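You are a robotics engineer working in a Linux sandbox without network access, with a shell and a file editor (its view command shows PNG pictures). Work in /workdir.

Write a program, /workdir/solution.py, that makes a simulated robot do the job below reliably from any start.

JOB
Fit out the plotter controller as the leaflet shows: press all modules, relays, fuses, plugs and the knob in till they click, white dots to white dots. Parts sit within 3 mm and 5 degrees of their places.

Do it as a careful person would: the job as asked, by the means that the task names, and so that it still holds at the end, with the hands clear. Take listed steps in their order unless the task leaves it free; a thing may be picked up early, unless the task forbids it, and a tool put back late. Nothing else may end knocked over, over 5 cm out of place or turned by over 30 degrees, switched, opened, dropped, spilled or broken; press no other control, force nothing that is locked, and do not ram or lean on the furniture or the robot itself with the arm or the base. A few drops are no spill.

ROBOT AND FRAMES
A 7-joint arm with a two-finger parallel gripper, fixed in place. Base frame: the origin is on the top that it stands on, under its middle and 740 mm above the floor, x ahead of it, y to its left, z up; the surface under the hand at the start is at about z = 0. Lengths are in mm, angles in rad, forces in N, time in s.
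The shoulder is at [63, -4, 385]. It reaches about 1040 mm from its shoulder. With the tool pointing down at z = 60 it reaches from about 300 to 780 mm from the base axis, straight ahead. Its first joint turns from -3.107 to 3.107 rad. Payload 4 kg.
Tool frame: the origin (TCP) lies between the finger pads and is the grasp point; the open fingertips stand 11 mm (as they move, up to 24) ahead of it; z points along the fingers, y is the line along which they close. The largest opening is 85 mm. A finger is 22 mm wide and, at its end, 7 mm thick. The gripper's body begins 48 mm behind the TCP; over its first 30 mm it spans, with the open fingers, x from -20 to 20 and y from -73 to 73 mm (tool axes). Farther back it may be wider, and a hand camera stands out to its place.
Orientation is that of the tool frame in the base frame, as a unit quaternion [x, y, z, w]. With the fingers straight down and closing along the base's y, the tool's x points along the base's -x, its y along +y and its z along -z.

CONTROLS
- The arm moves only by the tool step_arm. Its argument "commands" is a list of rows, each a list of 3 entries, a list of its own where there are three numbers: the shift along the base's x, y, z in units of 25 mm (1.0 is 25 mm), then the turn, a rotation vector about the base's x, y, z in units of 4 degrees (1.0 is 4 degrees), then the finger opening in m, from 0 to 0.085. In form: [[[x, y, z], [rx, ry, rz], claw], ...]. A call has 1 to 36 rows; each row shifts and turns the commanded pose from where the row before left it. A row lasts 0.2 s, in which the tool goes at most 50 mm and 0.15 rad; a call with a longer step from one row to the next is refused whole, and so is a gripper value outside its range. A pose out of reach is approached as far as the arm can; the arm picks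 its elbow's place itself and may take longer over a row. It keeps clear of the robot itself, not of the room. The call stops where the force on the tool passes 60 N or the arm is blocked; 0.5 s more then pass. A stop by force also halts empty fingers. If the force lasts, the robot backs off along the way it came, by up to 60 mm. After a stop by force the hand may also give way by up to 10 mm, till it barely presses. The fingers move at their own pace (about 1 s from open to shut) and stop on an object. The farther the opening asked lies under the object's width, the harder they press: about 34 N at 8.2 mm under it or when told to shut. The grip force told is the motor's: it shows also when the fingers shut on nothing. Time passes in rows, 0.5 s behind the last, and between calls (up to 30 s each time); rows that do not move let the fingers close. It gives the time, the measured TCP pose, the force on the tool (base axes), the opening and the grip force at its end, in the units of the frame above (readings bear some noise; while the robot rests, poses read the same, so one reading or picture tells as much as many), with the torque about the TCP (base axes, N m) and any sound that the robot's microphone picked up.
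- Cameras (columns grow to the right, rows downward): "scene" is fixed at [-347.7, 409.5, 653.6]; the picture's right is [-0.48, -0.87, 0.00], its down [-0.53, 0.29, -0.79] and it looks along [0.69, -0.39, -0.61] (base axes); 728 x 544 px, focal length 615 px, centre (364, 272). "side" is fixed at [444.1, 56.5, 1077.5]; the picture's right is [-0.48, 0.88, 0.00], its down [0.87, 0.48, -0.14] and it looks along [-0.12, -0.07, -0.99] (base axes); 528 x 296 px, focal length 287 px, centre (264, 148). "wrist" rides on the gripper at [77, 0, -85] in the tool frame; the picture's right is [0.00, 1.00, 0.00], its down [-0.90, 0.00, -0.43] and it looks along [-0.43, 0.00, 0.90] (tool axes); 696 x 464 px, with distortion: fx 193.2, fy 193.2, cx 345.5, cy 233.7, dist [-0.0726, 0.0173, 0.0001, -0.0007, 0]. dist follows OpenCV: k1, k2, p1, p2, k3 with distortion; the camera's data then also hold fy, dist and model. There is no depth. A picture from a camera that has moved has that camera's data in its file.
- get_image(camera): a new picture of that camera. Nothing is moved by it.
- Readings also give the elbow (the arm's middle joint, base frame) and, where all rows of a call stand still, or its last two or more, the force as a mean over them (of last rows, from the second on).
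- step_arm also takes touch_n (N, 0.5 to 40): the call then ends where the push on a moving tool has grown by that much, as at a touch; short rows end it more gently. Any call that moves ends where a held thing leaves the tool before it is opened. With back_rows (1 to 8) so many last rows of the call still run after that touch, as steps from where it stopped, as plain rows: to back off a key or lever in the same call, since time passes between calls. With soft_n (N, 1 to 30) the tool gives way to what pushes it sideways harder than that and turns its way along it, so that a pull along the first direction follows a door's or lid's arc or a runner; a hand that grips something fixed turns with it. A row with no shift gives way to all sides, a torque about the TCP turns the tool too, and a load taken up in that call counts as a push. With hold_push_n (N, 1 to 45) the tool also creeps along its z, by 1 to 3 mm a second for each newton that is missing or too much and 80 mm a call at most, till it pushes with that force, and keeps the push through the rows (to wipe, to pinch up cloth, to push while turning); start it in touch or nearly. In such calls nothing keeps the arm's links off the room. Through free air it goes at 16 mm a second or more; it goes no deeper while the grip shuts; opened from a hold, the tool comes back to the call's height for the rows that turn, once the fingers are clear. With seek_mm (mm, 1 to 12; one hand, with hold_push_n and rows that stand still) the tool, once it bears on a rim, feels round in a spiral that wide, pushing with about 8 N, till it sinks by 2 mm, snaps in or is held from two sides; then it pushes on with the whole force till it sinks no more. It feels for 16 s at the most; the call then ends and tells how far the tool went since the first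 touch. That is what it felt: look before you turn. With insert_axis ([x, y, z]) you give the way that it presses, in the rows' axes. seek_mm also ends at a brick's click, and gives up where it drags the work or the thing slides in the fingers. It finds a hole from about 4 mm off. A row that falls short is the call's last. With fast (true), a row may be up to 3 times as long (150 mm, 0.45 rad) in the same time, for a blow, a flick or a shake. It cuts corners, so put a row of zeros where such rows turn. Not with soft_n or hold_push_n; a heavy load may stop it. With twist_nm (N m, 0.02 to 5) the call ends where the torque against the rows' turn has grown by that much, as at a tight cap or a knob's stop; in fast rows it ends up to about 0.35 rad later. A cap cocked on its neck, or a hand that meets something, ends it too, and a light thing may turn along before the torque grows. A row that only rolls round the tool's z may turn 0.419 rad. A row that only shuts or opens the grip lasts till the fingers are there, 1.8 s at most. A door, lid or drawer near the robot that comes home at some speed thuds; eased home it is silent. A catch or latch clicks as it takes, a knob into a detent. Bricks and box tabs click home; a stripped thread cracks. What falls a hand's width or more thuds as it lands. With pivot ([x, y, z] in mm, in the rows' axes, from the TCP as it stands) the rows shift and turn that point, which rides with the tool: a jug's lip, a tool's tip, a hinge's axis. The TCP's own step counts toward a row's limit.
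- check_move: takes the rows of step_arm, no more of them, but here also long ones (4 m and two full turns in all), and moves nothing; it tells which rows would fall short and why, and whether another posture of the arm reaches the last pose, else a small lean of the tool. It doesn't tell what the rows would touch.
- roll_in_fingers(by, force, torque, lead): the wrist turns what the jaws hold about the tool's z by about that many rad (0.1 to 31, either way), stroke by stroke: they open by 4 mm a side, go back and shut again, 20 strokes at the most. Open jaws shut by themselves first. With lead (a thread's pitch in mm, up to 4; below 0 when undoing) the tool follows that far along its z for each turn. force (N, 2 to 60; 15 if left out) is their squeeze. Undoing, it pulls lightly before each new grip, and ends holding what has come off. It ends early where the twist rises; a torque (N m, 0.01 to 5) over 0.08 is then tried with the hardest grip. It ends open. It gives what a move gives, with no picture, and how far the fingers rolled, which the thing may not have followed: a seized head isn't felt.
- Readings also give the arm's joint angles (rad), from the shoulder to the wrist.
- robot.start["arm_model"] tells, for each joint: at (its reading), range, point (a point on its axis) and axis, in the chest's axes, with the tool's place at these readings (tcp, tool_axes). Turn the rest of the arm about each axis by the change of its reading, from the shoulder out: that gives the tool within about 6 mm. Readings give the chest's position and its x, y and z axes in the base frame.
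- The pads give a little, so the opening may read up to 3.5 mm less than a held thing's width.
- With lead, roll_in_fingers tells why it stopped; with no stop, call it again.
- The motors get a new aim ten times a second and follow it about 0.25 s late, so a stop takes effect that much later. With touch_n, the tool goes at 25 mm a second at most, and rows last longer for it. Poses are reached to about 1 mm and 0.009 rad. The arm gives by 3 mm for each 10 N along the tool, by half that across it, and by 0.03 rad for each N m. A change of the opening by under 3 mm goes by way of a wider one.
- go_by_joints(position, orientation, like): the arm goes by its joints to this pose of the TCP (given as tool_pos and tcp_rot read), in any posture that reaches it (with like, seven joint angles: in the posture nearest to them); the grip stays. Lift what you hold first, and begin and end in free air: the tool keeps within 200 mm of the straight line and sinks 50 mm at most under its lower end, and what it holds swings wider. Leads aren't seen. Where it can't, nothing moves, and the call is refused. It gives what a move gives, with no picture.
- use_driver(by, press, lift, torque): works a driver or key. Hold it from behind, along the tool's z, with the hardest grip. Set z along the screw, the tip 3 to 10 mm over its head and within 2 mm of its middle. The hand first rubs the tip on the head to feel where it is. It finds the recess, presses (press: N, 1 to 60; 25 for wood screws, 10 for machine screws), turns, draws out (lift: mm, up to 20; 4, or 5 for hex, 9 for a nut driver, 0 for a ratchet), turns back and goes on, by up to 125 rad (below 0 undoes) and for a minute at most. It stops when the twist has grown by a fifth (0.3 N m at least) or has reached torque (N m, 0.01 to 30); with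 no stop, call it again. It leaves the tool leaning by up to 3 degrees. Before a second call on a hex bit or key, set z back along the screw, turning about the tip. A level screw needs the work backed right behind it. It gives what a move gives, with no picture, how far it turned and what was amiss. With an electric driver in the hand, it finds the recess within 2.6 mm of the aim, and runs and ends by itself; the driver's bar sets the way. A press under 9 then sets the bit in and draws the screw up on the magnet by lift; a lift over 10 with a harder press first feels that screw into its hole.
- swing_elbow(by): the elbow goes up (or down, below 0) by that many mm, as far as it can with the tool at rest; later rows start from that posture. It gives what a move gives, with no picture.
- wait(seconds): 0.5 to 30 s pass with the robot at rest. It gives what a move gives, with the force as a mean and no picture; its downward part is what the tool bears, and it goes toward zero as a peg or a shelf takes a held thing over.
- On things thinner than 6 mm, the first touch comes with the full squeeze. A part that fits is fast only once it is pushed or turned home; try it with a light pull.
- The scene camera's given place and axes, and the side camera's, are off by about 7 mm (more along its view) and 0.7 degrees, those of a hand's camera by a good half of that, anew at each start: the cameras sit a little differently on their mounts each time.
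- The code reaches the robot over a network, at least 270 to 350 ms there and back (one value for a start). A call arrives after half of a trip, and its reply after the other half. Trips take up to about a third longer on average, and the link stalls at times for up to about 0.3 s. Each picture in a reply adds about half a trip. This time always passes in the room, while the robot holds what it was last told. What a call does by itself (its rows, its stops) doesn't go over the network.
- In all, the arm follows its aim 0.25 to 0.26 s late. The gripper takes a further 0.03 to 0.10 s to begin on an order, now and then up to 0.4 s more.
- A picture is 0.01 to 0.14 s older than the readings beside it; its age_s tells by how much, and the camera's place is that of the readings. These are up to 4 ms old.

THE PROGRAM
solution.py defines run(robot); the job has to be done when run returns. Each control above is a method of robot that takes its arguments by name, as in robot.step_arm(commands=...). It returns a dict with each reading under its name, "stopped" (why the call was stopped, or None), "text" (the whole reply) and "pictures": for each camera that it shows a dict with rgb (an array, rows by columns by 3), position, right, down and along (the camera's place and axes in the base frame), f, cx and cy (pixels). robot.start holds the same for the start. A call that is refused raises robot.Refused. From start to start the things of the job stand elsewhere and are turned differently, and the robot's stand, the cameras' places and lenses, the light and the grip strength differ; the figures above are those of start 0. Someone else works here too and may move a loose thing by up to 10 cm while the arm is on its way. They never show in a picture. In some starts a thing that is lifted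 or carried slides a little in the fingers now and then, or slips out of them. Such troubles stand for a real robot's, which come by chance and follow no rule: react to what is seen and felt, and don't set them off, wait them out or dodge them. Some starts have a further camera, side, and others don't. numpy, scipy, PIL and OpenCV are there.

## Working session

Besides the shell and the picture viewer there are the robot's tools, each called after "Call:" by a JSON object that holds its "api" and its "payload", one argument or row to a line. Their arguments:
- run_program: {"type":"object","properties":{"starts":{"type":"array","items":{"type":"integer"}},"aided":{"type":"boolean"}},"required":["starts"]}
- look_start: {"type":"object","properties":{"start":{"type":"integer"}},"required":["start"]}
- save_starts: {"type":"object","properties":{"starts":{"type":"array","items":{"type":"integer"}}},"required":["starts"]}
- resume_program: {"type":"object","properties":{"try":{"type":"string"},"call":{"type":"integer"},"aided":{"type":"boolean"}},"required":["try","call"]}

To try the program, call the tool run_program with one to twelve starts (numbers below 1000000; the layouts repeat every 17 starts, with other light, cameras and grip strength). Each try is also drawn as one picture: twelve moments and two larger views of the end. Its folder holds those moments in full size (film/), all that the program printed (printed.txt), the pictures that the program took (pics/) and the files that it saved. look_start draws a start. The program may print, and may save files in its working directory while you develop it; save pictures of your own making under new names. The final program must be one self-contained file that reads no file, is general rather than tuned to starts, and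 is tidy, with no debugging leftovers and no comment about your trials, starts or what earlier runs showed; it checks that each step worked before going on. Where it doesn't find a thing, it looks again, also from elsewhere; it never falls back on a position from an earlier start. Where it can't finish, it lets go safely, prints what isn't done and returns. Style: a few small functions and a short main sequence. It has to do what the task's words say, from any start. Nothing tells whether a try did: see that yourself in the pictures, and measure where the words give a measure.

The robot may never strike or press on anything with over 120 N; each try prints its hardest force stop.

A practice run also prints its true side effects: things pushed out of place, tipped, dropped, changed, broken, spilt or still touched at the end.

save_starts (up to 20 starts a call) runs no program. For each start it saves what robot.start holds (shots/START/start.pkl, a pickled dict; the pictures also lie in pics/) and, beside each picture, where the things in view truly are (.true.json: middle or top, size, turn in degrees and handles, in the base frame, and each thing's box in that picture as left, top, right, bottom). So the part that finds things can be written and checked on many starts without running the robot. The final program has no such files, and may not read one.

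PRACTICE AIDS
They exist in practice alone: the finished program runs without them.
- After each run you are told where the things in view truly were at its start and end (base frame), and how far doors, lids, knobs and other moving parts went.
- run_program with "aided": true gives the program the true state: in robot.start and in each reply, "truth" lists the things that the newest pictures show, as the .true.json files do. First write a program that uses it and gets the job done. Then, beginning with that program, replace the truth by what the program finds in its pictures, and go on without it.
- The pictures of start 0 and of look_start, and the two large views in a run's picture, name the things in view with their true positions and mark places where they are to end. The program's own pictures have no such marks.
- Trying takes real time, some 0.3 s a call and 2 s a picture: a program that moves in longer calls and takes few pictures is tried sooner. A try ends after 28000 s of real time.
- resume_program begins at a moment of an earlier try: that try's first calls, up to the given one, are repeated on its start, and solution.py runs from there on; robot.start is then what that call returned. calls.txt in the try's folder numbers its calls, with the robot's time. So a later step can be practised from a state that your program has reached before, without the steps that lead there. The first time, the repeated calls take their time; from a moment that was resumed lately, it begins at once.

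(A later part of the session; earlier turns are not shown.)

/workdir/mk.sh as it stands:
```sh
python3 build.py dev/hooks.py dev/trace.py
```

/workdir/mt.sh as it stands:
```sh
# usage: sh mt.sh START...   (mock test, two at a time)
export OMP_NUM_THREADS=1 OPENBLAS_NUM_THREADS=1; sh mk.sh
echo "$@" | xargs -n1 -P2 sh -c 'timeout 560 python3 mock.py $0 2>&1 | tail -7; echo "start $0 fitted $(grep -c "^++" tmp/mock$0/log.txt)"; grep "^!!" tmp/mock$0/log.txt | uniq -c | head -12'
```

```bash
cd /workdir; export OMP_NUM_THREADS=1 OPENBLAS_NUM_THREADS=1; grep -v '^    #' runs/019_start34/log.txt | grep -A3 -E 'red fuse \[' | head -30 | cut -c1-170; sh mt.sh 5 12
```

```text
  rec 3 red fuse [203.3 146.   29. ] yaw 7.9 up [-0.75  0.43  0.49] m 0.25 lead 11.1 2.0 TRUE red processor module [207.0, 154.0, 18.0] 77.0 0
  rec 3 processor [207.2 154.5  18.2] yaw 77.3 up [-0. -0.  1.] m 0.74 lead 24.5 7.1 TRUE red processor module [207.0, 154.0, 18.0] 77.0 0
>> inspect red [564.  -4.  12.]
  rec 3 red fuse [561.9  -2.4  13.4] yaw -123.2 up [-0.02 -0.98 -0.2 ] m 0.76 lead 9.1 2.3 TRUE red blade fuse [562.0, -2.0, 13.0] 57.0 101
  rec 3 processor [552.4  -0.5   9.1] yaw -14.4 up [ 0.  0. -1.] m 0.07 lead 0.6 7.2 TRUE red blade fuse [562.0, -2.0, 13.0] 57.0 101
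>> inspect blue [694.  45.   4.]
  rec 3 relay [688.9  38.7  10.9] yaw 132.3 up [0. 0. 1.] m 0.65 lead 17.5 3.3 TRUE blue relay [689.0, 39.0, 11.0] 132.0 0
--
== red fuse [561.9  -2.4  13.4] yaw -123.2 up [-0.02 -0.98 -0.2 ] m 0.76 lead 9.1
  grasp True 2 None 0.5
  grasp False 6 ('18.8', array([-0., -1., -0.]), array([ 0.  ,  0.7 , 12.65])) 0.2
>> pick red fuse
--
  rec 3 red fuse [563.1   1.2  11.4] yaw 55.7 up [0. 1. 0.] m 0.75 lead 8.1 2.5 TRUE red blade fuse [563.0, 2.0, 12.0] 56.0 90
  rec 3 processor [553.9  13.7   6.7] yaw -4.2 up [ 0.2   0.96 -0.2 ] m 0.03 lead 4.3 8.1 TRUE red blade fuse [563.0, 2.0, 12.0] 56.0 90
== red fuse [563.1   1.2  11.4] yaw 55.7 up [0. 1. 0.] m 0.75 lead 8.1
  grasp True 2 None 0.0
  grasp False 6 None 0.9
  grasp False 24 None 0.9
--
  rec 3 red fuse [544.2  53.4  11.4] yaw 56.1 up [-0.  1.  0.] m 0.76 lead 10.5 2.2 TRUE red blade fuse [544.0, 54.0, 12.0] 56.0 90
  rec 3 processor [531.8  49.9   0.8] yaw 46.0 up [0.09 0.99 0.14] m 0.14 lead 2.9 6.9 TRUE red blade fuse [544.0, 54.0, 12.0] 56.0 90
== red fuse [544.2  53.4  11.4] yaw 56.1 up [-0.  1.  0.] m 0.76 lead 10.5
  grasp True 2 None 0.0
  grasp False 6 ('18.8', array([-0., -1., -0.]), array([-0.  , -0.7 , 12.65])) 0.1
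>> pick red fuse
--
== red fuse [421.3  73.3  46.3] yaw -45.0 up [0. 1. 0.] m 1.00 lead 9.0
  grasp True 2 ('18.8', array([ 0.  ,  0.26, -0.97]), array([-0.  , -4.89,  7.72])) 0.3
>> pick red fuse
MOCK: out of reach [-0.01  4.92  0.26  0.45  0.   -0.  ]
MOCK: out of reach [-0.    1.69  0.15  0.16  0.   -0.  ]
MOCK: out of reach [-0.01  5.44  0.07  0.5   0.   -0.  ]
12 robot time 1245 cpu 212 
start 12 fitted 16
MOCK: out of reach [-10.96   1.15   1.28   0.08   1.01  -0.24]
MOCK: out of reach [-4.34  0.41  0.74  0.02  0.4  -0.12]
MOCK: out of reach [-4.33  0.41  0.74  0.02  0.4  -0.12]
MOCK: out of reach [-6.21  0.61  0.98  0.03  0.57 -0.17]
MOCK: out of reach [-11.6    1.26   0.91   0.1    1.07  -0.16]
5 robot time 1101 cpu 221 
start 5 fitted 16
```

Call:
{"api": "run_program", "payload": {
  "starts": [27,12,28,22,13,9,35,41,49,46,64,43],
  "aided": true
}}

```text
start 27: the program ran to its end; ended at 1554 s after 645 calls; force stops 0; side effects: none; picture: runs/020_start27/film.png
truly, at the start (base frame, mm): controller main board middle [357.0, 81.0, 21.0], turned 135.0 degrees; purple driver module middle [165.0, 123.0, 20.0], turned -144.0 degrees; purple driver module middle [53.0, 269.0, 20.0], turned -162.0 degrees; purple driver module middle [269.0, 421.0, 11.0], turned 55.0 degrees; purple driver module middle [432.0, 167.0, 11.0], turned -36.0 degrees; green motor plug middle [309.0, -72.0, 11.0], turned 140.0 degrees; green motor plug middle [557.0, -98.0, 20.0], turned -128.0 degrees; green motor plug middle [515.0, 116.0, 11.0], turned -72.0 degrees; green motor plug middle [485.0, -236.0, 20.0], turned 45.0 degrees; orange power plug middle [689.0, 40.0, 11.0], turned 12.0 degrees; red blade fuse middle [563.0, -2.0, 12.0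], turned -90.0 degrees; yellow blade fuse middle [638.0, -179.0, 12.0], turned -137.0 degrees; blue relay middle [333.0, -102.0, 11.0], turned 97.0 degrees; blue relay middle [817.0, -90.0, 11.0], turned -98.0 degrees; red processor module middle [121.0, 253.0, 18.0], turned -76.0 degrees; grey display module middle [285.0, 465.0, 8.0], turned -37.0 degrees
truly, at the end (base frame, mm): controller main board middle [357.0, 81.0, 21.0], turned 135.0 degrees; purple driver module middle [318.0, 107.0, 33.0], turned 135.0 degrees; purple driver module middle [377.0, 47.0, 33.0], turned 135.0 degrees; purple driver module middle [347.0, 77.0, 33.0], turned 135.0 degrees; purple driver module middle [406.0, 17.0, 33.0], turned 135.0 degrees; green motor plug middle [375.0, -14.0, 34.0], turned 135.0 degrees; green motor plug middle [316.0, 46.0, 34.0], turned 135.0 degrees; green motor plug middle [346.0, 16.0, 34.0], turned 135.0 degrees; green motor plug middle [286.0, 76.0, 34.0], turned 134.0 degrees; orange power plug middle [258.0, 105.0, 34.0], turned 135.0 degrees; red blade fuse middle [281.0, 127.0, 32.0], turned -45.0 degrees; yellow blade fuse middle [304.0, 149.0, 32.0], turned -45.0 degrees; blue relay middle [327.0, 175.0, 33.0], turned 135.0 degrees; blue relay middle [349.0, 152.0, 33.0], turned 135.0 degrees; red processor module middle [441.0, 56.0, 31.0], turned 135.0 degrees; grey display module middle [400.0, 98.0, 31.0], turned 135.0 degrees

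start 12: the program ran to its end; ended at 3917 s after 1383 calls; force stops 0; side effects: none; picture: runs/020_start12/film.png
truly, at the start (base frame, mm): controller main board middle [458.0, -228.0, 21.0], turned -101.0 degrees; purple driver module middle [852.0, -233.0, 8.0], turned -98.0 degrees; purple driver module middle [769.0, -292.0, 20.0], turned 83.0 degrees; purple driver module middle [609.0, -368.0, 20.0], turned 174.0 degrees; purple driver module middle [568.0, -393.0, 11.0], turned -88.0 degrees; green motor plug middle [327.0, -291.0, 11.0], turned 15.0 degrees; green motor plug middle [62.0, -259.0, 11.0], turned -57.0 degrees; green motor plug middle [101.0, -217.0, 20.0], turned -106.0 degrees; green motor plug middle [197.0, -410.0, 11.0], turned 3.0 degrees; orange power plug middle [383.0, -396.0, 11.0], turned -103.0 degrees; red blade fuse middle [321.0, -236.0, 3.0], turned 175.0 degrees; yellow blade fuse middle [176.0, -480.0, 3.0], turned 128.0 degrees; blue relay middle [273.0, -410.0, 10.0], turned 163.0 degrees; blue relay middle [247.0, -389.0, 11.0], turned -87.0 degrees; red processor module middle [734.0, -480.0, 9.0], turned -174.0 degrees; grey display module middle [718.0, -171.0, 17.0], turned 124.0 degrees
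truly, at the end (base frame, mm): controller main board middle [458.0, -228.0, 21.0], turned -101.0 degrees; purple driver module middle [864.0, -146.0, 8.0], turned -149.0 degrees; purple driver module middle [475.0, -193.0, 33.0], turned -101.0 degrees; purple driver module middle [483.0, -152.0, 33.0], turned -100.0 degrees; purple driver module middle [460.0, -276.0, 33.0], turned -101.0 degrees; green motor plug middle [526.0, -160.0, 34.0], turned -101.0 degrees; green motor plug middle [503.0, -284.0, 34.0], turned -100.0 degrees; green motor plug middle [518.0, -201.0, 34.0], turned -101.0 degrees; green motor plug middle [511.0, -243.0, 34.0], turned -101.0 degrees; orange power plug middle [496.0, -323.0, 34.0], turned -101.0 degrees; red blade fuse middle [464.0, -317.0, 32.0], turned -101.0 degrees; yellow blade fuse middle [433.0, -311.0, 32.0], turned 79.0 degrees; blue relay middle [405.0, -276.0, 33.0], turned -101.0 degrees; blue relay middle [399.0, -307.0, 33.0], turned -101.0 degrees; red processor module middle [431.0, -146.0, 31.0], turned -101.0 degrees; grey display module middle [420.0, -203.0, 31.0], turned -101.0 degrees

start 28: the program ran to its end; ended at 2626 s after 1283 calls; force stops 0; side effects: none; picture: runs/020_start28/film.png
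truly, at the start (base frame, mm): controller main board middle [330.0, 211.0, 21.0], turned 6.0 degrees; purple driver module middle [403.0, 517.0, 20.0], turned 77.0 degrees; purple driver module middle [298.0, 462.0, 20.0], turned 130.0 degrees; purple driver module middle [476.0, 354.0, 11.0], turned 159.0 degrees; purple driver module middle [237.0, 494.0, 20.0], turned -108.0 degrees; green motor plug middle [354.0, -204.0, 6.0], turned -94.0 degrees; green motor plug middle [246.0, -171.0, 20.0], turned -111.0 degrees; green motor plug middle [171.0, -4.0, 11.0], turned 83.0 degrees; green motor plug middle [271.0, -107.0, 20.0], turned -164.0 degrees; orange power plug middle [331.0, -88.0, 20.0], turned 165.0 degrees; red blade fuse middle [412.0, -195.0, 3.0], turned 168.0 degrees; yellow blade fuse middle [207.0, -237.0, 3.0], turned -177.0 degrees; blue relay middle [137.0, 261.0, 11.0], turned 3.0 degrees; blue relay middle [283.0, -192.0, 10.0], turned -9.0 degrees; red processor module middle [20.0, 442.0, 9.0], turned 119.0 degrees; grey display module middle [334.0, 402.0, 17.0], turned 151.0 degrees
truly, at the end (base frame, mm): controller main board middle [330.0, 211.0, 21.0], turned 6.0 degrees; purple driver module middle [249.0, 213.0, 33.0], turned 6.0 degrees; purple driver module middle [374.0, 225.0, 33.0], turned 6.0 degrees; purple driver module middle [333.0, 221.0, 33.0], turned 6.0 degrees; purple driver module middle [291.0, 217.0, 33.0], turned 6.0 degrees; green motor plug middle [245.0, 257.0, 34.0], turned 6.0 degrees; green motor plug middle [370.0, 269.0, 34.0], turned 6.0 degrees; green motor plug middle [287.0, 261.0, 34.0], turned 6.0 degrees; green motor plug middle [328.0, 265.0, 34.0], turned 6.0 degrees; orange power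 plug middle [410.0, 273.0, 34.0], turned 6.0 degrees; red blade fuse middle [414.0, 241.0, 33.0], turned -174.0 degrees; yellow blade fuse middle [416.0, 209.0, 32.0], turned -174.0 degrees; blue relay middle [390.0, 173.0, 33.0], turned 6.0 degrees; blue relay middle [422.0, 176.0, 33.0], turned 5.0 degrees; red processor module middle [257.0, 162.0, 31.0], turned 6.0 degrees; grey display module middle [316.0, 167.0, 31.0], turned 6.0 degrees

start 22: the program ran to its end; ended at 1749 s after 746 calls; force stops 0; side effects: none; picture: runs/020_start22/film.png
truly, at the start (base frame, mm): controller main board middle [391.0, -94.0, 21.0], turned -136.0 degrees; purple driver module middle [324.0, 140.0, 11.0], turned 151.0 degrees; purple driver module middle [613.0, -35.0, 11.0], turned -69.0 degrees; purple driver module middle [480.0, 206.0, 20.0], turned -114.0 degrees; purple driver module middle [397.0, 134.0, 20.0], turned 170.0 degrees; green motor plug middle [212.0, -274.0, 20.0], turned -173.0 degrees; green motor plug middle [54.0, -296.0, 20.0], turned 64.0 degrees; green motor plug middle [267.0, -150.0, 6.0], turned 129.0 degrees; green motor plug middle [234.0, -476.0, 11.0], turned 140.0 degrees; orange power plug middle [220.0, -400.0, 11.0], turned 61.0 degrees; red blade fuse middle [192.0, -306.0, 12.0], turned -118.0 degrees; yellow blade fuse middle [187.0, -93.0, 3.0], turned 41.0 degrees; blue relay middle [78.0, -365.0, 10.0], turned -176.0 degrees; blue relay middle [261.0, -68.0, 11.0], turned -159.0 degrees; red processor module middle [692.0, -73.0, 9.0], turned 68.0 degrees; grey display module middle [658.0, 143.0, 17.0], turned 35.0 degrees
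truly, at the end (base frame, mm): controller main board middle [391.0, -94.0, 21.0], turned -136.0 degrees; purple driver module middle [455.0, -45.0, 33.0], turned -135.0 degrees; purple driver module middle [365.0, -133.0, 33.0], turned -136.0 degrees; purple driver module middle [395.0, -104.0, 33.0], turned -136.0 degrees; purple driver module middle [425.0, -74.0, 33.0], turned -136.0 degrees; green motor plug middle [456.0, -105.0, 34.0], turned -136.0 degrees; green motor plug middle [486.0, -76.0, 34.0], turned -136.0 degrees; green motor plug middle [396.0, -164.0, 34.0], turned -136.0 degrees; green motor plug middle [426.0, -135.0, 34.0], turned -136.0 degrees; orange power plug middle [368.0, -192.0, 34.0], turned -136.0 degrees; red blade fuse middle [345.0, -169.0, 32.0], turned -136.0 degrees; yellow blade fuse middle [323.0, -147.0, 32.0], turned -136.0 degrees; blue relay middle [320.0, -102.0, 33.0], turned -135.0 degrees; blue relay middle [298.0, -124.0, 33.0], turned -136.0 degrees; red processor module middle [416.0, -10.0, 31.0], turned -136.0 degrees; grey display module middle [375.0, -51.0, 31.0], turned -136.0 degrees

start 13: the program ran to its end; ended at 2417 s after 924 calls; force stops 0; side effects: none; picture: runs/020_start13/film.png
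truly, at the start (base frame, mm): controller main board middle [348.0, 458.0, 21.0], turned -89.0 degrees; purple driver module middle [91.0, 600.0, 11.0], turned -137.0 degrees; purple driver module middle [546.0, 758.0, 11.0], turned 133.0 degrees; purple driver module middle [170.0, 780.0, 11.0], turned -83.0 degrees; purple driver module middle [348.0, 625.0, 20.0], turned -152.0 degrees; green motor plug middle [360.0, 44.0, 11.0], turned 117.0 degrees; green motor plug middle [511.0, 142.0, 11.0], turned 15.0 degrees; green motor plug middle [218.0, 316.0, 11.0], turned -27.0 degrees; green motor plug middle [219.0, 192.0, 20.0], turned 75.0 degrees; red blade fuse middle [338.0, 281.0, 12.0], turned 18.0 degrees; yellow blade fuse middle [249.0, 246.0, 13.0], turned 76.0 degrees; blue relay middle [230.0, 536.0, 11.0], turned -20.0 degrees; blue relay middle [169.0, 524.0, 11.0], turned 90.0 degrees; red processor module middle [229.0, 623.0, 18.0], turned 62.0 degrees; grey display module middle [296.0, 637.0, 17.0], turned 26.0 degrees; black menu knob middle [201.0, 702.0, 17.0], turned -49.0 degrees
truly, at the end (base frame, mm): controller main board middle [348.0, 458.0, 21.0], turned -89.0 degrees; purple driver module middle [358.0, 454.0, 33.0], turned -89.0 degrees; purple driver module middle [359.0, 412.0, 33.0], turned -89.0 degrees; purple driver module middle [358.0, 538.0, 33.0], turned -89.0 degrees; purple driver module middle [358.0, 496.0, 33.0], turned -89.0 degrees; green motor plug middle [401.0, 538.0, 34.0], turned -90.0 degrees; green motor plug middle [403.0, 412.0, 34.0], turned -90.0 degrees; green motor plug middle [402.0, 454.0, 34.0], turned -90.0 degrees; green motor plug middle [402.0, 496.0, 34.0], turned -90.0 degrees;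 orange power plug middle [403.0, 372.0, 34.0], turned -90.0 degrees; red blade fuse middle [371.0, 372.0, 33.0], turned -89.0 degrees; yellow blade fuse middle [339.0, 372.0, 32.0], turned -89.0 degrees; blue relay middle [305.0, 370.0, 33.0], turned -89.0 degrees; blue relay middle [305.0, 402.0, 33.0], turned -89.0 degrees; red processor module middle [305.0, 534.0, 31.0], turned -90.0 degrees; grey display module middle [306.0, 475.0, 31.0], turned -90.0 degrees

start 9: the program ran to its end; ended at 1775 s after 752 calls; force stops 0; side effects: none; picture: runs/020_start9/film.png
truly, at the start (base frame, mm): controller main board middle [285.0, 400.0, 21.0], turned -90.0 degrees; purple driver module middle [142.0, 601.0, 20.0], turned -57.0 degrees; purple driver module middle [224.0, 711.0, 20.0], turned -31.0 degrees; purple driver module middle [399.0, 636.0, 8.0], turned -154.0 degrees; purple driver module middle [167.0, 651.0, 20.0], turned -159.0 degrees; green motor plug middle [146.0, 486.0, 11.0], turned 111.0 degrees; green motor plug middle [395.0, 478.0, 11.0], turned 4.0 degrees; green motor plug middle [107.0, 259.0, 11.0], turned 89.0 degrees; green motor plug middle [446.0, 5.0, 11.0], turned -125.0 degrees; orange power plug middle [339.0, 205.0, 20.0], turned -151.0 degrees; red blade fuse middle [358.0, 153.0, 12.0], turned -27.0 degrees; yellow blade fuse middle [184.0, 285.0, 3.0], turned -56.0 degrees; blue relay middle [89.0, 453.0, 11.0], turned 120.0 degrees; blue relay middle [291.0, 192.0, 20.0], turned -107.0 degrees; red processor module middle [83.0, 697.0, 9.0], turned 9.0 degrees; grey display module middle [440.0, 723.0, 8.0], turned -100.0 degrees
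truly, at the end (base frame, mm): controller main board middle [285.0, 400.0, 21.0], turned -90.0 degrees; purple driver module middle [295.0, 480.0, 33.0], turned -90.0 degrees; purple driver module middle [295.0, 396.0, 33.0], turned -90.0 degrees; purple driver module middle [295.0, 354.0, 33.0], turned -90.0 degrees; purple driver module middle [295.0, 438.0, 33.0], turned -90.0 degrees; green motor plug middle [339.0, 480.0, 34.0], turned -90.0 degrees; green motor plug middle [339.0, 354.0, 34.0], turned -90.0 degrees; green motor plug middle [339.0, 438.0, 34.0], turned -90.0 degrees; green motor plug middle [339.0, 396.0, 34.0], turned -90.0 degrees; orange power plug middle [339.0, 314.0, 34.0], turned -90.0 degrees; red blade fuse middle [307.0, 314.0, 32.0], turned -90.0 degrees; yellow blade fuse middle [275.0, 315.0, 33.0], turned -90.0 degrees; blue relay middle [241.0, 312.0, 33.0], turned -90.0 degrees; blue relay middle [241.0, 344.0, 33.0], turned -90.0 degrees; red processor module middle [243.0, 477.0, 31.0], turned -90.0 degrees; grey display module middle [243.0, 418.0, 31.0], turned -90.0 degrees

start 35: the program ran to its end; ended at 1472 s after 632 calls; force stops 0; side effects: none; picture: runs/020_start35/film.png
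truly, at the start (base frame, mm): controller main board middle [350.0, -335.0, 21.0], turned 180.0 degrees; purple driver module middle [586.0, -218.0, 20.0], turned 180.0 degrees; purple driver module middle [247.0, -458.0, 11.0], turned -79.0 degrees; purple driver module middle [617.0, -388.0, 20.0], turned -140.0 degrees; purple driver module middle [573.0, -161.0, 11.0], turned 31.0 degrees; green motor plug middle [-106.0, -328.0, 11.0], turned 117.0 degrees; green motor plug middle [80.0, -406.0, 20.0], turned -37.0 degrees; green motor plug middle [202.0, -351.0, 6.0], turned 73.0 degrees; green motor plug middle [77.0, -586.0, 11.0], turned 119.0 degrees; orange power plug middle [508.0, -293.0, 20.0], turned 105.0 degrees; red blade fuse middle [350.0, -169.0, 3.0], turned -44.0 degrees; yellow blade fuse middle [293.0, -231.0, 3.0], turned 34.0 degrees; blue relay middle [-5.0, -270.0, 20.0], turned 113.0 degrees; blue relay middle [245.0, -191.0, 11.0], turned 32.0 degrees; red processor module middle [662.0, -430.0, 18.0], turned -150.0 degrees; grey display module middle [611.0, -262.0, 17.0], turned 12.0 degrees
truly, at the end (base frame, mm): controller main board middle [350.0, -335.0, 21.0], turned -180.0 degrees; purple driver module middle [388.0, -345.0, 33.0], turned -180.0 degrees; purple driver module middle [304.0, -345.0, 33.0], turned -180.0 degrees; purple driver module middle [346.0, -345.0, 33.0], turned -180.0 degrees; purple driver module middle [430.0, -345.0, 33.0], turned 180.0 degrees; green motor plug middle [304.0, -389.0, 34.0], turned -180.0 degrees; green motor plug middle [346.0, -389.0, 34.0], turned 180.0 degrees; green motor plug middle [430.0, -389.0, 34.0], turned 180.0 degrees; green motor plug middle [388.0, -389.0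, 34.0], turned 180.0 degrees; orange power plug middle [264.0, -389.0, 34.0], turned -180.0 degrees; red blade fuse middle [264.0, -357.0, 32.0], turned -180.0 degrees; yellow blade fuse middle [264.0, -325.0, 32.0], turned -180.0 degrees; blue relay middle [294.0, -291.0, 33.0], turned -180.0 degrees; blue relay middle [262.0, -291.0, 33.0], turned -180.0 degrees; red processor module middle [427.0, -293.0, 31.0], turned -180.0 degrees; grey display module middle [368.0, -293.0, 31.0], turned -180.0 degrees

start 41: the program ran to its end; ended at 1452 s after 609 calls; force stops 0; side effects: none; picture: runs/020_start41/film.png
truly, at the start (base frame, mm): controller main board middle [370.0, 200.0, 21.0], turned -94.0 degrees; purple driver module middle [228.0, 575.0, 20.0], turned 148.0 degrees; purple driver module middle [333.0, 534.0, 20.0], turned 6.0 degrees; purple driver module middle [178.0, 303.0, 11.0], turned -42.0 degrees; purple driver module middle [155.0, 215.0, 11.0], turned 102.0 degrees; green motor plug middle [572.0, -85.0, 11.0], turned -148.0 degrees; green motor plug middle [524.0, -203.0, 11.0], turned -71.0 degrees; green motor plug middle [346.0, -139.0, 20.0], turned -25.0 degrees; green motor plug middle [261.0, -57.0, 20.0], turned 145.0 degrees; orange power plug middle [423.0, -51.0, 20.0], turned -150.0 degrees; red blade fuse middle [230.0, -129.0, 12.0], turned 73.0 degrees; yellow blade fuse middle [358.0, -230.0, 3.0], turned 26.0 degrees; blue relay middle [270.0, -251.0, 11.0], turned -150.0 degrees; blue relay middle [345.0, -91.0, 20.0], turned 157.0 degrees; red processor module middle [169.0, 359.0, 14.0], turned -167.0 degrees; grey display module middle [418.0, 509.0, 17.0], turned -27.0 degrees
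truly, at the end (base frame, mm): controller main board middle [370.0, 200.0, 21.0], turned -94.0 degrees; purple driver module middle [377.0, 154.0, 33.0], turned -94.0 degrees; purple driver module middle [383.0, 237.0, 33.0], turned -94.0 degrees; purple driver module middle [385.0, 279.0, 33.0], turned -94.0 degrees; purple driver module middle [380.0, 196.0, 33.0], turned -94.0 degrees; green motor plug middle [429.0, 277.0, 34.0], turned -94.0 degrees; green motor plug middle [421.0, 150.0, 34.0], turned -94.0 degrees; green motor plug middle [424.0, 193.0, 34.0], turned -94.0 degrees; green motor plug middle [426.0, 235.0, 34.0], turned -94.0 degrees; orange power plug middle [418.0, 111.0, 34.0], turned -94.0 degrees; red blade fuse middle [386.0, 114.0, 33.0], turned -94.0 degrees; yellow blade fuse middle [354.0, 115.0, 32.0], turned -94.0 degrees; blue relay middle [322.0, 147.0, 33.0], turned -94.0 degrees; blue relay middle [320.0, 115.0, 33.0], turned -94.0 degrees; red processor module middle [333.0, 280.0, 31.0], turned -94.0 degrees; grey display module middle [329.0, 221.0, 31.0], turned -94.0 degrees

start 49: the program ran to its end; ended at 1568 s after 650 calls; force stops 0; side effects: none; picture: runs/020_start49/film.png
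truly, at the start (base frame, mm): controller main board middle [370.0, -71.0, 21.0], turned -136.0 degrees; purple driver module middle [256.0, 37.0, 11.0], turned -9.0 degrees; purple driver module middle [472.0, 196.0, 20.0], turned 14.0 degrees; purple driver module middle [576.0, 182.0, 20.0], turned -72.0 degrees; purple driver module middle [614.0, -23.0, 11.0], turned -17.0 degrees; green motor plug middle [152.0, -190.0, 20.0], turned -155.0 degrees; green motor plug middle [55.0, -328.0, 6.0], turned 72.0 degrees; green motor plug middle [262.0, -205.0, 20.0], turned -163.0 degrees; green motor plug middle [79.0, -382.0, 6.0], turned -45.0 degrees; orange power plug middle [180.0, -495.0, 11.0], turned -48.0 degrees; red blade fuse middle [124.0, -157.0, 12.0], turned 2.0 degrees; yellow blade fuse middle [197.0, -236.0, 12.0], turned -21.0 degrees; blue relay middle [108.0, -244.0, 20.0], turned 86.0 degrees; blue relay middle [304.0, -390.0, 11.0], turned -59.0 degrees; red processor module middle [678.0, 113.0, 18.0], turned -83.0 degrees; grey display module middle [433.0, 141.0, 17.0], turned -50.0 degrees
truly, at the end (base frame, mm): controller main board middle [370.0, -71.0, 21.0], turned -136.0 degrees; purple driver module middle [435.0, -22.0, 33.0], turned -136.0 degrees; purple driver module middle [345.0, -110.0, 33.0], turned -136.0 degrees; purple driver module middle [405.0, -51.0, 33.0], turned -136.0 degrees; purple driver module middle [374.0, -81.0, 33.0], turned -136.0 degrees; green motor plug middle [375.0, -141.0, 34.0], turned -136.0 degrees; green motor plug middle [466.0, -53.0, 34.0], turned -136.0 degrees; green motor plug middle [405.0, -112.0, 34.0], turned -136.0 degrees; green motor plug middle [435.0, -83.0, 34.0], turned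 -135.0 degrees; orange power plug middle [347.0, -169.0, 34.0], turned -136.0 degrees; red blade fuse middle [324.0, -147.0, 32.0], turned -136.0 degrees; yellow blade fuse middle [302.0, -124.0, 32.0], turned 44.0 degrees; blue relay middle [277.0, -101.0, 33.0], turned -136.0 degrees; blue relay middle [300.0, -78.0, 33.0], turned -136.0 degrees; red processor module middle [396.0, 13.0, 31.0], turned -136.0 degrees; grey display module middle [354.0, -28.0, 31.0], turned -136.0 degrees

start 46: the program ran to its end; ended at 1959 s after 759 calls; force stops 0; side effects: none; picture: runs/020_start46/film.png
truly, at the start (base frame, mm): controller main board middle [458.0, -228.0, 21.0], turned -101.0 degrees; purple driver module middle [852.0, -233.0, 8.0], turned -98.0 degrees; purple driver module middle [769.0, -292.0, 20.0], turned 83.0 degrees; purple driver module middle [609.0, -368.0, 20.0], turned 174.0 degrees; purple driver module middle [568.0, -393.0, 11.0], turned -88.0 degrees; green motor plug middle [327.0, -291.0, 11.0], turned 15.0 degrees; green motor plug middle [62.0, -259.0, 11.0], turned -57.0 degrees; green motor plug middle [101.0, -217.0, 20.0], turned -106.0 degrees; green motor plug middle [197.0, -410.0, 11.0], turned 3.0 degrees; orange power plug middle [383.0, -396.0, 11.0], turned -103.0 degrees; red blade fuse middle [321.0, -236.0, 3.0], turned 175.0 degrees; yellow blade fuse middle [176.0, -480.0, 3.0], turned 128.0 degrees; blue relay middle [273.0, -410.0, 10.0], turned 163.0 degrees; blue relay middle [247.0, -389.0, 11.0], turned -87.0 degrees; red processor module middle [734.0, -480.0, 9.0], turned -174.0 degrees; grey display module middle [718.0, -171.0, 17.0], turned 124.0 degrees
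truly, at the end (base frame, mm): controller main board middle [458.0, -229.0, 21.0], turned -101.0 degrees; purple driver module middle [468.0, -234.0, 33.0], turned -101.0 degrees; purple driver module middle [475.0, -193.0, 33.0], turned -101.0 degrees; purple driver module middle [483.0, -152.0, 33.0], turned -101.0 degrees; purple driver module middle [460.0, -276.0, 33.0], turned -101.0 degrees; green motor plug middle [526.0, -160.0, 34.0], turned -101.0 degrees; green motor plug middle [518.0, -201.0, 34.0], turned -100.0 degrees; green motor plug middle [511.0, -243.0, 34.0], turned -101.0 degrees; green motor plug middle [503.0, -284.0, 34.0], turned -100.0 degrees; orange power plug middle [496.0, -323.0, 34.0], turned -101.0 degrees; red blade fuse middle [464.0, -317.0, 32.0], turned -101.0 degrees; yellow blade fuse middle [433.0, -311.0, 32.0], turned -101.0 degrees; blue relay middle [405.0, -276.0, 33.0], turned -101.0 degrees; blue relay middle [399.0, -307.0, 33.0], turned -101.0 degrees; red processor module middle [431.0, -146.0, 31.0], turned -101.0 degrees; grey display module middle [420.0, -203.0, 31.0], turned -101.0 degrees

start 64: the program ran to its end; ended at 1874 s after 681 calls; force stops 0; side effects: none; picture: runs/020_start64/film.png
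truly, at the start (base frame, mm): controller main board middle [348.0, 458.0, 21.0], turned -89.0 degrees; purple driver module middle [91.0, 600.0, 11.0], turned -137.0 degrees; purple driver module middle [546.0, 758.0, 11.0], turned 133.0 degrees; purple driver module middle [170.0, 780.0, 11.0], turned -83.0 degrees; purple driver module middle [348.0, 625.0, 20.0], turned -152.0 degrees; green motor plug middle [360.0, 44.0, 11.0], turned 117.0 degrees; green motor plug middle [511.0, 142.0, 11.0], turned 15.0 degrees; green motor plug middle [218.0, 316.0, 11.0], turned -27.0 degrees; green motor plug middle [219.0, 192.0, 20.0], turned 75.0 degrees; orange power plug middle [540.0, 221.0, 11.0], turned 150.0 degrees; red blade fuse middle [338.0, 281.0, 12.0], turned 18.0 degrees; yellow blade fuse middle [249.0, 246.0, 13.0], turned 76.0 degrees; blue relay middle [230.0, 536.0, 11.0], turned -20.0 degrees; blue relay middle [169.0, 524.0, 11.0], turned 90.0 degrees; red processor module middle [229.0, 623.0, 18.0], turned 62.0 degrees; grey display module middle [296.0, 637.0, 17.0], turned 26.0 degrees
truly, at the end (base frame, mm): controller main board middle [348.0, 458.0, 21.0], turned -89.0 degrees; purple driver module middle [358.0, 538.0, 33.0], turned -89.0 degrees; purple driver module middle [359.0, 412.0, 33.0], turned -89.0 degrees; purple driver module middle [358.0, 496.0, 33.0], turned -89.0 degrees; purple driver module middle [358.0, 454.0, 33.0], turned -89.0 degrees; green motor plug middle [401.0, 538.0, 34.0], turned -90.0 degrees; green motor plug middle [403.0, 412.0, 34.0], turned -90.0 degrees; green motor plug middle [402.0, 454.0, 34.0], turned -90.0 degrees; green motor plug middle [402.0, 496.0, 34.0], turned -90.0 degrees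; orange power plug middle [403.0, 372.0, 34.0], turned -89.0 degrees; red blade fuse middle [371.0, 372.0, 32.0], turned -89.0 degrees; yellow blade fuse middle [339.0, 372.0, 32.0], turned -89.0 degrees; blue relay middle [305.0, 402.0, 33.0], turned -89.0 degrees; blue relay middle [305.0, 369.0, 33.0], turned -90.0 degrees; red processor module middle [306.0, 534.0, 31.0], turned -89.0 degrees; grey display module middle [306.0, 476.0, 31.0], turned -89.0 degrees

start 43: the program ran to its end; ended at 1644 s after 668 calls; force stops 0; side effects: none; picture: runs/020_start43/film.png
truly, at the start (base frame, mm): controller main board middle [285.0, 400.0, 21.0], turned -90.0 degrees; purple driver module middle [142.0, 601.0, 20.0], turned -57.0 degrees; purple driver module middle [224.0, 711.0, 20.0], turned -31.0 degrees; purple driver module middle [399.0, 636.0, 8.0], turned -154.0 degrees; purple driver module middle [167.0, 651.0, 20.0], turned -159.0 degrees; green motor plug middle [146.0, 486.0, 11.0], turned 110.0 degrees; green motor plug middle [395.0, 478.0, 11.0], turned 3.0 degrees; green motor plug middle [107.0, 259.0, 11.0], turned 89.0 degrees; green motor plug middle [446.0, 5.0, 11.0], turned -125.0 degrees; orange power plug middle [339.0, 205.0, 20.0], turned -151.0 degrees; red blade fuse middle [358.0, 153.0, 12.0], turned -27.0 degrees; yellow blade fuse middle [184.0, 285.0, 3.0], turned -56.0 degrees; blue relay middle [90.0, 453.0, 11.0], turned 120.0 degrees; blue relay middle [291.0, 192.0, 20.0], turned -107.0 degrees; red processor module middle [84.0, 697.0, 9.0], turned 9.0 degrees; grey display module middle [440.0, 722.0, 8.0], turned -101.0 degrees
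truly, at the end (base frame, mm): controller main board middle [285.0, 400.0, 21.0], turned -90.0 degrees; purple driver module middle [295.0, 396.0, 33.0], turned -90.0 degrees; purple driver module middle [295.0, 480.0, 33.0], turned -90.0 degrees; purple driver module middle [295.0, 354.0, 33.0], turned -90.0 degrees; purple driver module middle [295.0, 438.0, 33.0], turned -90.0 degrees; green motor plug middle [339.0, 438.0, 34.0], turned -90.0 degrees; green motor plug middle [339.0, 480.0, 34.0], turned -90.0 degrees; green motor plug middle [339.0, 396.0, 34.0], turned -90.0 degrees; green motor plug middle [339.0, 354.0, 34.0], turned -91.0 degrees; orange power plug middle [339.0, 314.0, 34.0], turned -90.0 degrees; red blade fuse middle [307.0, 315.0, 33.0], turned -90.0 degrees; yellow blade fuse middle [275.0, 314.0, 32.0], turned -90.0 degrees; blue relay middle [241.0, 344.0, 33.0], turned -90.0 degrees; blue relay middle [241.0, 312.0, 33.0], turned -90.0 degrees; red processor module middle [243.0, 477.0, 31.0], turned -90.0 degrees; grey display module middle [243.0, 418.0, 31.0], turned -90.0 degrees
```

```bash
cd /workdir; for d in runs/020_*; do echo $d $(grep -c '^++' $d/log.txt) $(grep '^cpu' $d/log.txt); grep '^!!' $d/log.txt | uniq -c; done; grep -v '^    #' runs/020_start12/log.txt | grep -v 'grasp False 1 None' | awk '/^== driver \[ 85/{f=1} f' | head -70 | cut -c1-160
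```

```text
runs/020_start12 15 cpu 668 real 4056
      1 !! no way to get at the driver
      6 !! no driver was found
      1 !! Not fitted: 1 x driver
runs/020_start13 16 cpu 340 real 2774
      1 !! the driver is no longer where it was
      1 !! no driver was found
      1 !! the driver is no longer where it was
      1 !! the processor did not click
runs/020_start22 16 cpu 218 real 2150
runs/020_start27 16 cpu 218 real 2075
runs/020_start28 16 cpu 257 real 2941
      3 !! the driver slipped out of the fingers
runs/020_start35 16 cpu 178 real 1889
      1 !! the motor plug slipped out of the fingers
runs/020_start41 16 cpu 174 real 1959
runs/020_start43 16 cpu 208 real 2105
runs/020_start46 16 cpu 227 real 2310
runs/020_start49 16 cpu 186 real 1945
      1 !! the motor plug slipped out of the fingers
runs/020_start64 16 cpu 226 real 2315
runs/020_start9 16 cpu 209 real 2138
      1 !! the relay is no longer where it was
== driver [ 851.2 -233.7    7.5] yaw -97.5 up [-0.99  0.   -0.14] m 0.46 lead 15.0
  grasp False 24 None 0.0
  grasp False 44 None 0.1
  grasp False 96 None 0.1
  grasp False 24 None 0.0
>> drag
  drag [  7. -17.  21.] [-13.65 156.07   0.  ] lean 51.0 17.6
>> near [ 844.7  -158.96    7.46]
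>> inspect purple [ 853. -185.   12.]
  rec 3 driver [ 855.7 -182.1    7.5] yaw -111.0 up [-0.99  0.   -0.14] m 0.57 lead 13.8 4.5 TRUE purple driver module [856.0, -182.0, 8.0] -111.0 98
== driver [ 855.7 -182.1    7.5] yaw -111.0 up [-0.99  0.   -0.14] m 0.57 lead 13.8
  grasp True 1 None 0.0
  grasp False 24 None 0.0
  grasp False 48 None 0.1
  grasp False 96 None 0.1
  grasp False 24 None 0.0
>> drag
  drag [-7. -4. 23.] [-38.46 143.55   0.  ] lean 61.0 6.8
>> near [ 836.31 -109.69    7.46]
>> inspect purple [ 858. -190.    4.]
  rec 3 driver [ 854.8 -181.9    7.5] yaw -111.9 up [-0.99  0.   -0.14] m 0.54 lead 18.5 3.7 TRUE purple driver module [855.0, -182.0, 8.0] -112.0 98
  rec 4 driver [ 854.9 -181.9    7.5] yaw -111.7 up [-0.99  0.   -0.14] m 0.48 lead 19.4 4.8 TRUE purple driver module [855.0, -182.0, 8.0] -112.0 98
  rec 5 driver [ 855.  -182.     7.5] yaw -111.6 up [-0.99  0.   -0.14] m 0.47 lead 18.5 6.5 TRUE purple driver module [855.0, -182.0, 8.0] -112.0 98
== driver [ 855.  -182.     7.5] yaw -111.6 up [-0.99  0.   -0.14] m 0.47 lead 18.5
  grasp False 24 None 0.0
  grasp False 38 None 0.1
  grasp False 96 None 0.1
  grasp False 24 None 0.0
>> drag
  drag [ -4. -13.  25.] [-39.09 145.9    0.  ] lean 61.0 7.4
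>> near [ 835.54 -109.53    7.46]
>> inspect purple [ 850. -178.   20.]
  rec 3 driver [ 855.6 -179.7    7.5] yaw -114.9 up [-0.99  0.   -0.14] m 0.46 lead 18.1 3.5 TRUE purple driver module [856.0, -179.0, 8.0] -116.0 98
  rec 4 driver [ 855.6 -179.6    7.5] yaw -114.9 up [-0.99 -0.   -0.14] m 0.46 lead 14.5 4.8 TRUE purple driver module [856.0, -179.0, 8.0] -116.0 98
  rec 5 driver [ 855.6 -179.6    7.5] yaw -115.1 up [-0.99 -0.   -0.14] m 0.48 lead 16.8 6.3 TRUE purple driver module [856.0, -179.0, 8.0] -116.0 98
== driver [ 855.6 -179.6    7.5] yaw -115.1 up [-0.99 -0.   -0.14] m 0.48 lead 16.8
  grasp False 24 None 0.0
  grasp False 38 None 0.0
  grasp False 96 None 0.1
  grasp False 24 None 0.0
>> drag
  grasp False 1 ('20.3', array([0.87, 0.  , 0.5 ]), array([1.21, 0.  , 9.35])) 0.2
  drag [-7. -4. 23.] [-38.46 143.55   0.  ] lean 61.0 4.6
>> near [ 836.16 -107.15    7.46]
>> inspect purple [ 850. -177.   20.]
  rec 3 driver [ 855.2 -179.3    7.5] yaw -114.5 up [-0.99  0.   -0.14] m 0.50 lead 17.0 3.2 TRUE purple driver module [856.0, -179.0, 8.0] -116.0 98
  rec 4 driver [ 855.2 -179.3    7.5] yaw -114.3 up [-0.99  0.   -0.14] m 0.46 lead 13.1 4.5 TRUE purple driver module [856.0, -179.0, 8.0] -116.0 98
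  rec 5 driver [ 855.2 -179.3    7.5] yaw -114.6 up [-0.99 -0.   -0.14] m 0.49 lead 17.2 5.8 TRUE purple driver module [856.0, -179.0, 8.0] -116.0 98
== driver [ 855.2 -179.3    7.5] yaw -114.6 up [-0.99 -0.   -0.14] m 0.49 lead 17.2
  grasp False 24 None 0.0
  grasp False 38 None 0.0
  grasp False 96 None 0.1
  grasp False 24 None 0.0
>> drag
  grasp False 1 ('20.3', array([0.87, 0.  , 0.5 ]), array([1.21, 0.  , 9.35])) 0.2
  drag [ -4. -13.  23.] [-39.09 145.9    0.  ] lean 61.0 2.8
>> near [ 835.78 -106.81    7.46]
>> inspect purple [ 854. -177.    4.]
  rec 3 driver [ 854.6 -175.     7.5] yaw -116.7 up [-0.99 -0.   -0.14] m 0.49 lead 15.7 3.8 TRUE purple driver module [855.0, -175.0, 8.0] -117.0 98
  rec 4 driver [ 854.8 -175.1    7.5] yaw -116.8 up [-0.99  0.   -0.14] m 0.49 lead 16.0 5.4 TRUE purple driver module [855.0, -175.0, 8.0] -117.0 98
  rec 5 driver [ 854.8 -175.     7.5] yaw -116.4 up [-0.99  0.   -0.14] m 0.45 lead 14.4 6.3 TRUE purple driver module [855.0, -175.0, 8.0] -117.0 98
== driver [ 854.8 -175.     7.5] yaw -116.4 up [-0.99  0.   -0.14] m 0.45 lead 14.4
  grasp False 24 None 0.0
  grasp False 38 None 0.1
  grasp False 96 None 0.1
  grasp False 24 None 0.0
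>> drag
  grasp False 1 ('20.3', array([ 0.87, -0.  ,  0.5 ]), array([ 1.21, -0.  ,  9.35])) 0.1
  drag [ -4. -13.  23.] [-39.09 145.9    0.  ] lean 61.0 3.6
>> near [ 835.36 -102.55    7.46]
```

```bash
cd /workdir; awk '/^== driver \[ 85/{f=1} f' runs/020_start12/log.txt | grep -v 'grasp ' | awk '/^  drag/{p=1} /^>> near/{p=0} p&&!/go_b/{print} /^== driver/{print} /^!!/{print} /^\+\+/{exit}' | sed -e 's/the force on the tool changed.*//' -e "s/{'touch_n': /T/" | grep -v 'd \[0. 0. 0.\]' | grep -E 'drag|==|!!|T2|T8' | cut -c1-150 | head -70; grep -v '^    #' runs/020_start12/log.txt | grep 'rec . driver' | tail -22 | cut -c1-150;  grep -v '^    #' runs/020_start46/log.txt | grep -E '^== driver|^  drag' | cut -c1-120
```

```text
== driver [ 851.2 -233.7    7.5] yaw -97.5 up [-0.99  0.   -0.14] m 0.46 lead 15.0
  drag [  7. -17.  21.] [-13.65 156.07   0.  ] lean 51.0 17.6
    #342 step t948/1287 d [  0.   0. -13.] g0.0 T2} -> [838.5, -256.0, 32.3] F [-0.9, -0.1, 1.2] w 0.1 28.0 stopped in row 15: 
    #344 step t952/1292 d [-13.65 156.07   0.  ] g0.0 T8} -> [833.9, -204.8, 31.6] F [-0.8, 0.2, -0.9] w 0.1 27.4 stopped in row 13: 
== driver [ 855.7 -182.1    7.5] yaw -111.0 up [-0.99  0.   -0.14] m 0.57 lead 13.8
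  drag [-7. -4. 23.] [-38.46 143.55   0.  ] lean 61.0 6.8
    #369 step t1027/1381 d [  0.   0. -13.] g0.0 T2} -> [838.0, -168.3, 32.1] F [0.1, 0.2, 0.9] w 0.0 22.9 stopped in row 15: 
    #371 step t1036/1386 d [-38.46 143.55   0.  ] g0.0 T8} -> [800.3, -25.3, 30.9] F [-0.2, 0.5, -0.5] w 0.0 23.0
== driver [ 855.  -182.     7.5] yaw -111.6 up [-0.99  0.   -0.14] m 0.47 lead 18.5
  drag [ -4. -13.  25.] [-39.09 145.9    0.  ] lean 61.0 7.4
    #398 step t1127/1469 d [  0.   0. -13.] g0.0 T2} -> [838.9, -178.0, 34.7] F [1.1, -0.8, 0.0] w 0.0 28.7 stopped in row 15: 
    #400 step t1136/1474 d [-39.09 145.9    0.  ] g0.0 T8} -> [801.3, -32.1, 33.4] F [-0.7, 0.8, -0.4] w 0.0 27.7
== driver [ 855.6 -179.6    7.5] yaw -115.1 up [-0.99 -0.   -0.14] m 0.48 lead 16.8
  drag [-7. -4. 23.] [-38.46 143.55   0.  ] lean 61.0 4.6
    #436 step t1238/1564 d [  0.   0. -13.] g0.0 T2} -> [837.4, -165.3, 32.1] F [-0.6, -0.3, 0.9] w 0.1 26.0 stopped in row 15: 
    #438 step t1247/1568 d [-38.46 143.55   0.  ] g0.0 T8} -> [799.4, -22.6, 31.3] F [0.6, -0.2, 0.5] w 0.1 26.1
== driver [ 855.2 -179.3    7.5] yaw -114.6 up [-0.99 -0.   -0.14] m 0.49 lead 17.2
  drag [ -4. -13.  23.] [-39.09 145.9    0.  ] lean 61.0 2.8
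    #471 step t1340/1668 d [  0.   0. -13.] g0.0 T2} -> [839.9, -174.9, 34.7] F [-0.8, 0.5, 0.7] w 0.0 28.5 stopped in row 12: 
    #473 step t1349/1677 d [-39.09 145.9    0.  ] g0.0 T8} -> [801.8, -29.3, 33.3] F [0.2, 0.5, -1.0] w 0.0 28.6
== driver [ 854.8 -175.     7.5] yaw -116.4 up [-0.99  0.   -0.14] m 0.45 lead 14.4
  drag [ -4. -13.  23.] [-39.09 145.9    0.  ] lean 61.0 3.6
    #504 step t1454/1782 d [  0.   0. -13.] g0.0 T2} -> [839.1, -171.4, 34.3] F [0.1, 0.1, 0.8] w 0.3 26.2 stopped in row 13: 
    #506 step t1462/1791 d [-39.09 145.9    0.  ] g0.0 T8} -> [801.2, -24.6, 32.9] F [0.3, 0.1, -0.3] w 0.3 26.2
== driver [ 855.5 -171.2    7.5] yaw -122.2 up [-0.99 -0.   -0.14] m 0.49 lead 19.6
  drag [ -5. -13.  23.] [-13.16 150.47   0.  ] lean 61.0 2.9
    #540 step t1570/1917 d [  0.   0. -13.] g0.0 T2} -> [839.6, -167.0, 34.3] F [-0.4, 0.8, -0.1] w 0.1 25.1 stopped in row 11: 
    #542 step t1578/1925 d [-13.16 150.47   0.  ] g0.0 T8} -> [824.8, -17.1, 33.0] F [0.5, -0.6, -0.4] w 0.1 25.0
== driver [ 857.  -161.4    7.5] yaw -131.3 up [-0.99 -0.   -0.14] m 0.46 lead 22.0
!! no way to get at the driver
== driver [ 857.  -161.4    7.5] yaw -131.3 up [-0.99 -0.   -0.14] m 0.46 lead 22.0
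  drag [ -4. -13.  23.] [-51.66 141.93   0.  ] lean 61.0 2.6
    #571 step t1685/2041 d [  0.   0. -13.] g0.0 T2} -> [841.5, -157.5, 33.8] F [0.2, -0.8, 0.1] w 0.0 28.5 stopped in row 13: 
    #573 step t1694/2048 d [-51.66 141.93   0.  ] g0.0 T8} -> [791.0, -14.1, 32.5] F [0.1, -0.8, 1.3] w 0.0 28.0
== driver [ 857.9 -158.     7.5] yaw -132.8 up [-0.99 -0.   -0.14] m 0.44 lead 16.8
  drag [ -5. -13.  23.] [-13.16 150.47   0.  ] lean 61.0 3.1
    #601 step t1780/2118 d [  0.   0. -13.] g0.0 T2} -> [840.8, -154.2, 33.3] F [0.1, 1.0, 1.2] w 0.0 25.5 stopped in row 13: 
    #603 step t1788/2125 d [-13.16 150.47   0.  ] g0.0 T8} -> [827.9, -4.4, 32.9] F [-0.5, 0.4, 0.0] w 0.0 24.8
!! no driver was found
!! no driver was found
!! no driver was found
!! no driver was found
!! no driver was found
!! no driver was found
  rec 4 driver [ 863.5 -146.1    7.5] yaw -148.3 up [-0.99 -0.   -0.14] m 0.50 lead 19.6 5.2 TRUE purple driver module [864.0, -146.0, 8.0] -149.0 98
  rec 5 driver [ 863.5 -146.     7.5] yaw -148.0 up [-0.99  0.   -0.14] m 0.50 lead 21.3 5.9 TRUE purple driver module [864.0, -146.0, 8.0] -149.0 98
  rec 3 driver [ 863.5 -146.1    7.5] yaw -148.3 up [-0.99 -0.   -0.14] m 0.50 lead 16.8 3.7 TRUE purple driver module [864.0, -146.0, 8.0] -149.0 98
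  rec 4 driver [ 863.5 -146.1    7.5] yaw -148.6 up [-0.99  0.   -0.14] m 0.52 lead 19.0 5.0 TRUE purple driver module [864.0, -146.0, 8.0] -149.0 98
  rec 5 driver [ 863.5 -146.1    7.5] yaw -148.4 up [-0.99 -0.   -0.14] m 0.50 lead 19.5 6.0 TRUE purple driver module [864.0, -146.0, 8.0] -149.0 98
  rec 3 driver [ 863.4 -145.9    7.5] yaw -147.9 up [-0.99 -0.   -0.14] m 0.53 lead 13.0 3.7 TRUE purple driver module [864.0, -146.0, 8.0] -149.0 98
  rec 4 driver [ 863.4 -146.2    7.5] yaw -147.6 up [-0.99  0.   -0.14] m 0.55 lead 12.8 4.7 TRUE purple driver module [864.0, -146.0, 8.0] -149.0 98
  rec 5 driver [ 863.6 -146.3    7.5] yaw -147.7 up [-0.99  0.   -0.14] m 0.51 lead 15.6 5.7 TRUE purple driver module [864.0, -146.0, 8.0] -149.0 98
  rec 3 driver [ 863.7 -146.1    7.5] yaw -148.7 up [-0.99  0.   -0.14] m 0.45 lead 17.5 3.4 TRUE purple driver module [864.0, -146.0, 8.0] -149.0 98
  rec 4 driver [ 863.6 -146.3    7.5] yaw -148.5 up [-0.99  0.   -0.14] m 0.48 lead 19.8 4.7 TRUE purple driver module [864.0, -146.0, 8.0] -149.0 98
  rec 5 driver [ 863.5 -146.3    7.5] yaw -148.2 up [-0.99 -0.   -0.14] m 0.48 lead 18.6 5.9 TRUE purple driver module [864.0, -146.0, 8.0] -149.0 98
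  rec 3 driver [ 863.5 -145.8    7.5] yaw -147.7 up [-0.99  0.   -0.14] m 0.59 lead 15.8 3.2 TRUE purple driver module [864.0, -146.0, 8.0] -149.0 98
  rec 3 driver [ 863.5 -145.7    7.5] yaw -148.0 up [-0.99 -0.   -0.14] m 0.59 lead 15.6 3.8 TRUE purple driver module [864.0, -146.0, 8.0] -149.0 98
  rec 3 driver [ 860.3 -147.9    4.6] yaw 32.4 up [ 0.5  -0.01 -0.86] m 0.40 lead 1.0 3.8 TRUE purple driver module [864.0, -146.0, 8.0] -149.0 98
  rec 4 driver [ 863.5 -146.3    7.5] yaw -148.5 up [-0.99 -0.   -0.14] m 0.47 lead 21.1 4.9 TRUE purple driver module [864.0, -146.0, 8.0] -149.0 98
  rec 5 driver [ 863.5 -146.3    7.5] yaw -148.3 up [-0.99  0.   -0.14] m 0.50 lead 20.3 5.8 TRUE purple driver module [864.0, -146.0, 8.0] -149.0 98
  rec 3 driver [ 863.2 -146.2    7.5] yaw -148.5 up [-0.99 -0.   -0.14] m 0.49 lead 11.8 3.4 TRUE purple driver module [864.0, -146.0, 8.0] -149.0 98
  rec 4 driver [ 863.2 -146.2    7.5] yaw -148.5 up [-0.99 -0.   -0.14] m 0.54 lead 16.8 4.6 TRUE purple driver module [864.0, -146.0, 8.0] -149.0 98
  rec 5 driver [ 863.2 -146.2    7.5] yaw -148.6 up [-0.99  0.   -0.14] m 0.52 lead 17.3 6.1 TRUE purple driver module [864.0, -146.0, 8.0] -149.0 98
  rec 3 driver [ 863.5 -145.8    7.5] yaw -148.2 up [-0.99 -0.   -0.14] m 0.54 lead 14.9 3.7 TRUE purple driver module [864.0, -146.0, 8.0] -149.0 98
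  rec 4 driver [ 863.5 -146.1    7.5] yaw -148.0 up [-0.99  0.   -0.14] m 0.54 lead 13.5 4.9 TRUE purple driver module [864.0, -146.0, 8.0] -149.0 98
  rec 5 driver [ 863.6 -146.1    7.5] yaw -147.6 up [-0.99  0.   -0.14] m 0.52 lead 14.1 6.4 TRUE purple driver module [864.0, -146.0, 8.0] -149.0 98
== driver [ 609.1 -367.9   19.9] yaw 173.3 up [-0.  0.  1.] m 0.64 lead 11.0
== driver [ 567.7 -392.9   10.9] yaw -88.8 up [-0. -0.  1.] m 0.63 lead 8.5
== driver [ 769.1 -291.9   19.9] yaw 83.0 up [-0.  0.  1.] m 0.69 lead 10.1
== driver [ 851.6 -233.3    7.5] yaw -97.5 up [-0.99 -0.   -0.14] m 0.44 lead 10.1
  drag [  7. -17.  21.] [-13.65 156.07   0.  ] lean 51.0 15.4
== driver [ 861.7 -104.2   10.1] yaw -67.0 up [-0.   -0.99 -0.1 ] m 0.57 lead 7.0
== driver [ 629.5 -180.3   19.1] yaw 150.0 up [ 0.   -0.99 -0.1 ] m 1.00 lead 9.0
== driver [ 629.9 -179.5   19.9] yaw 180.0 up [0. 0. 1.] m 1.00 lead 9.0
  drag [-1. -3.  5.] [ 24.63 139.69   0.  ] lean 0.0 1.7
```

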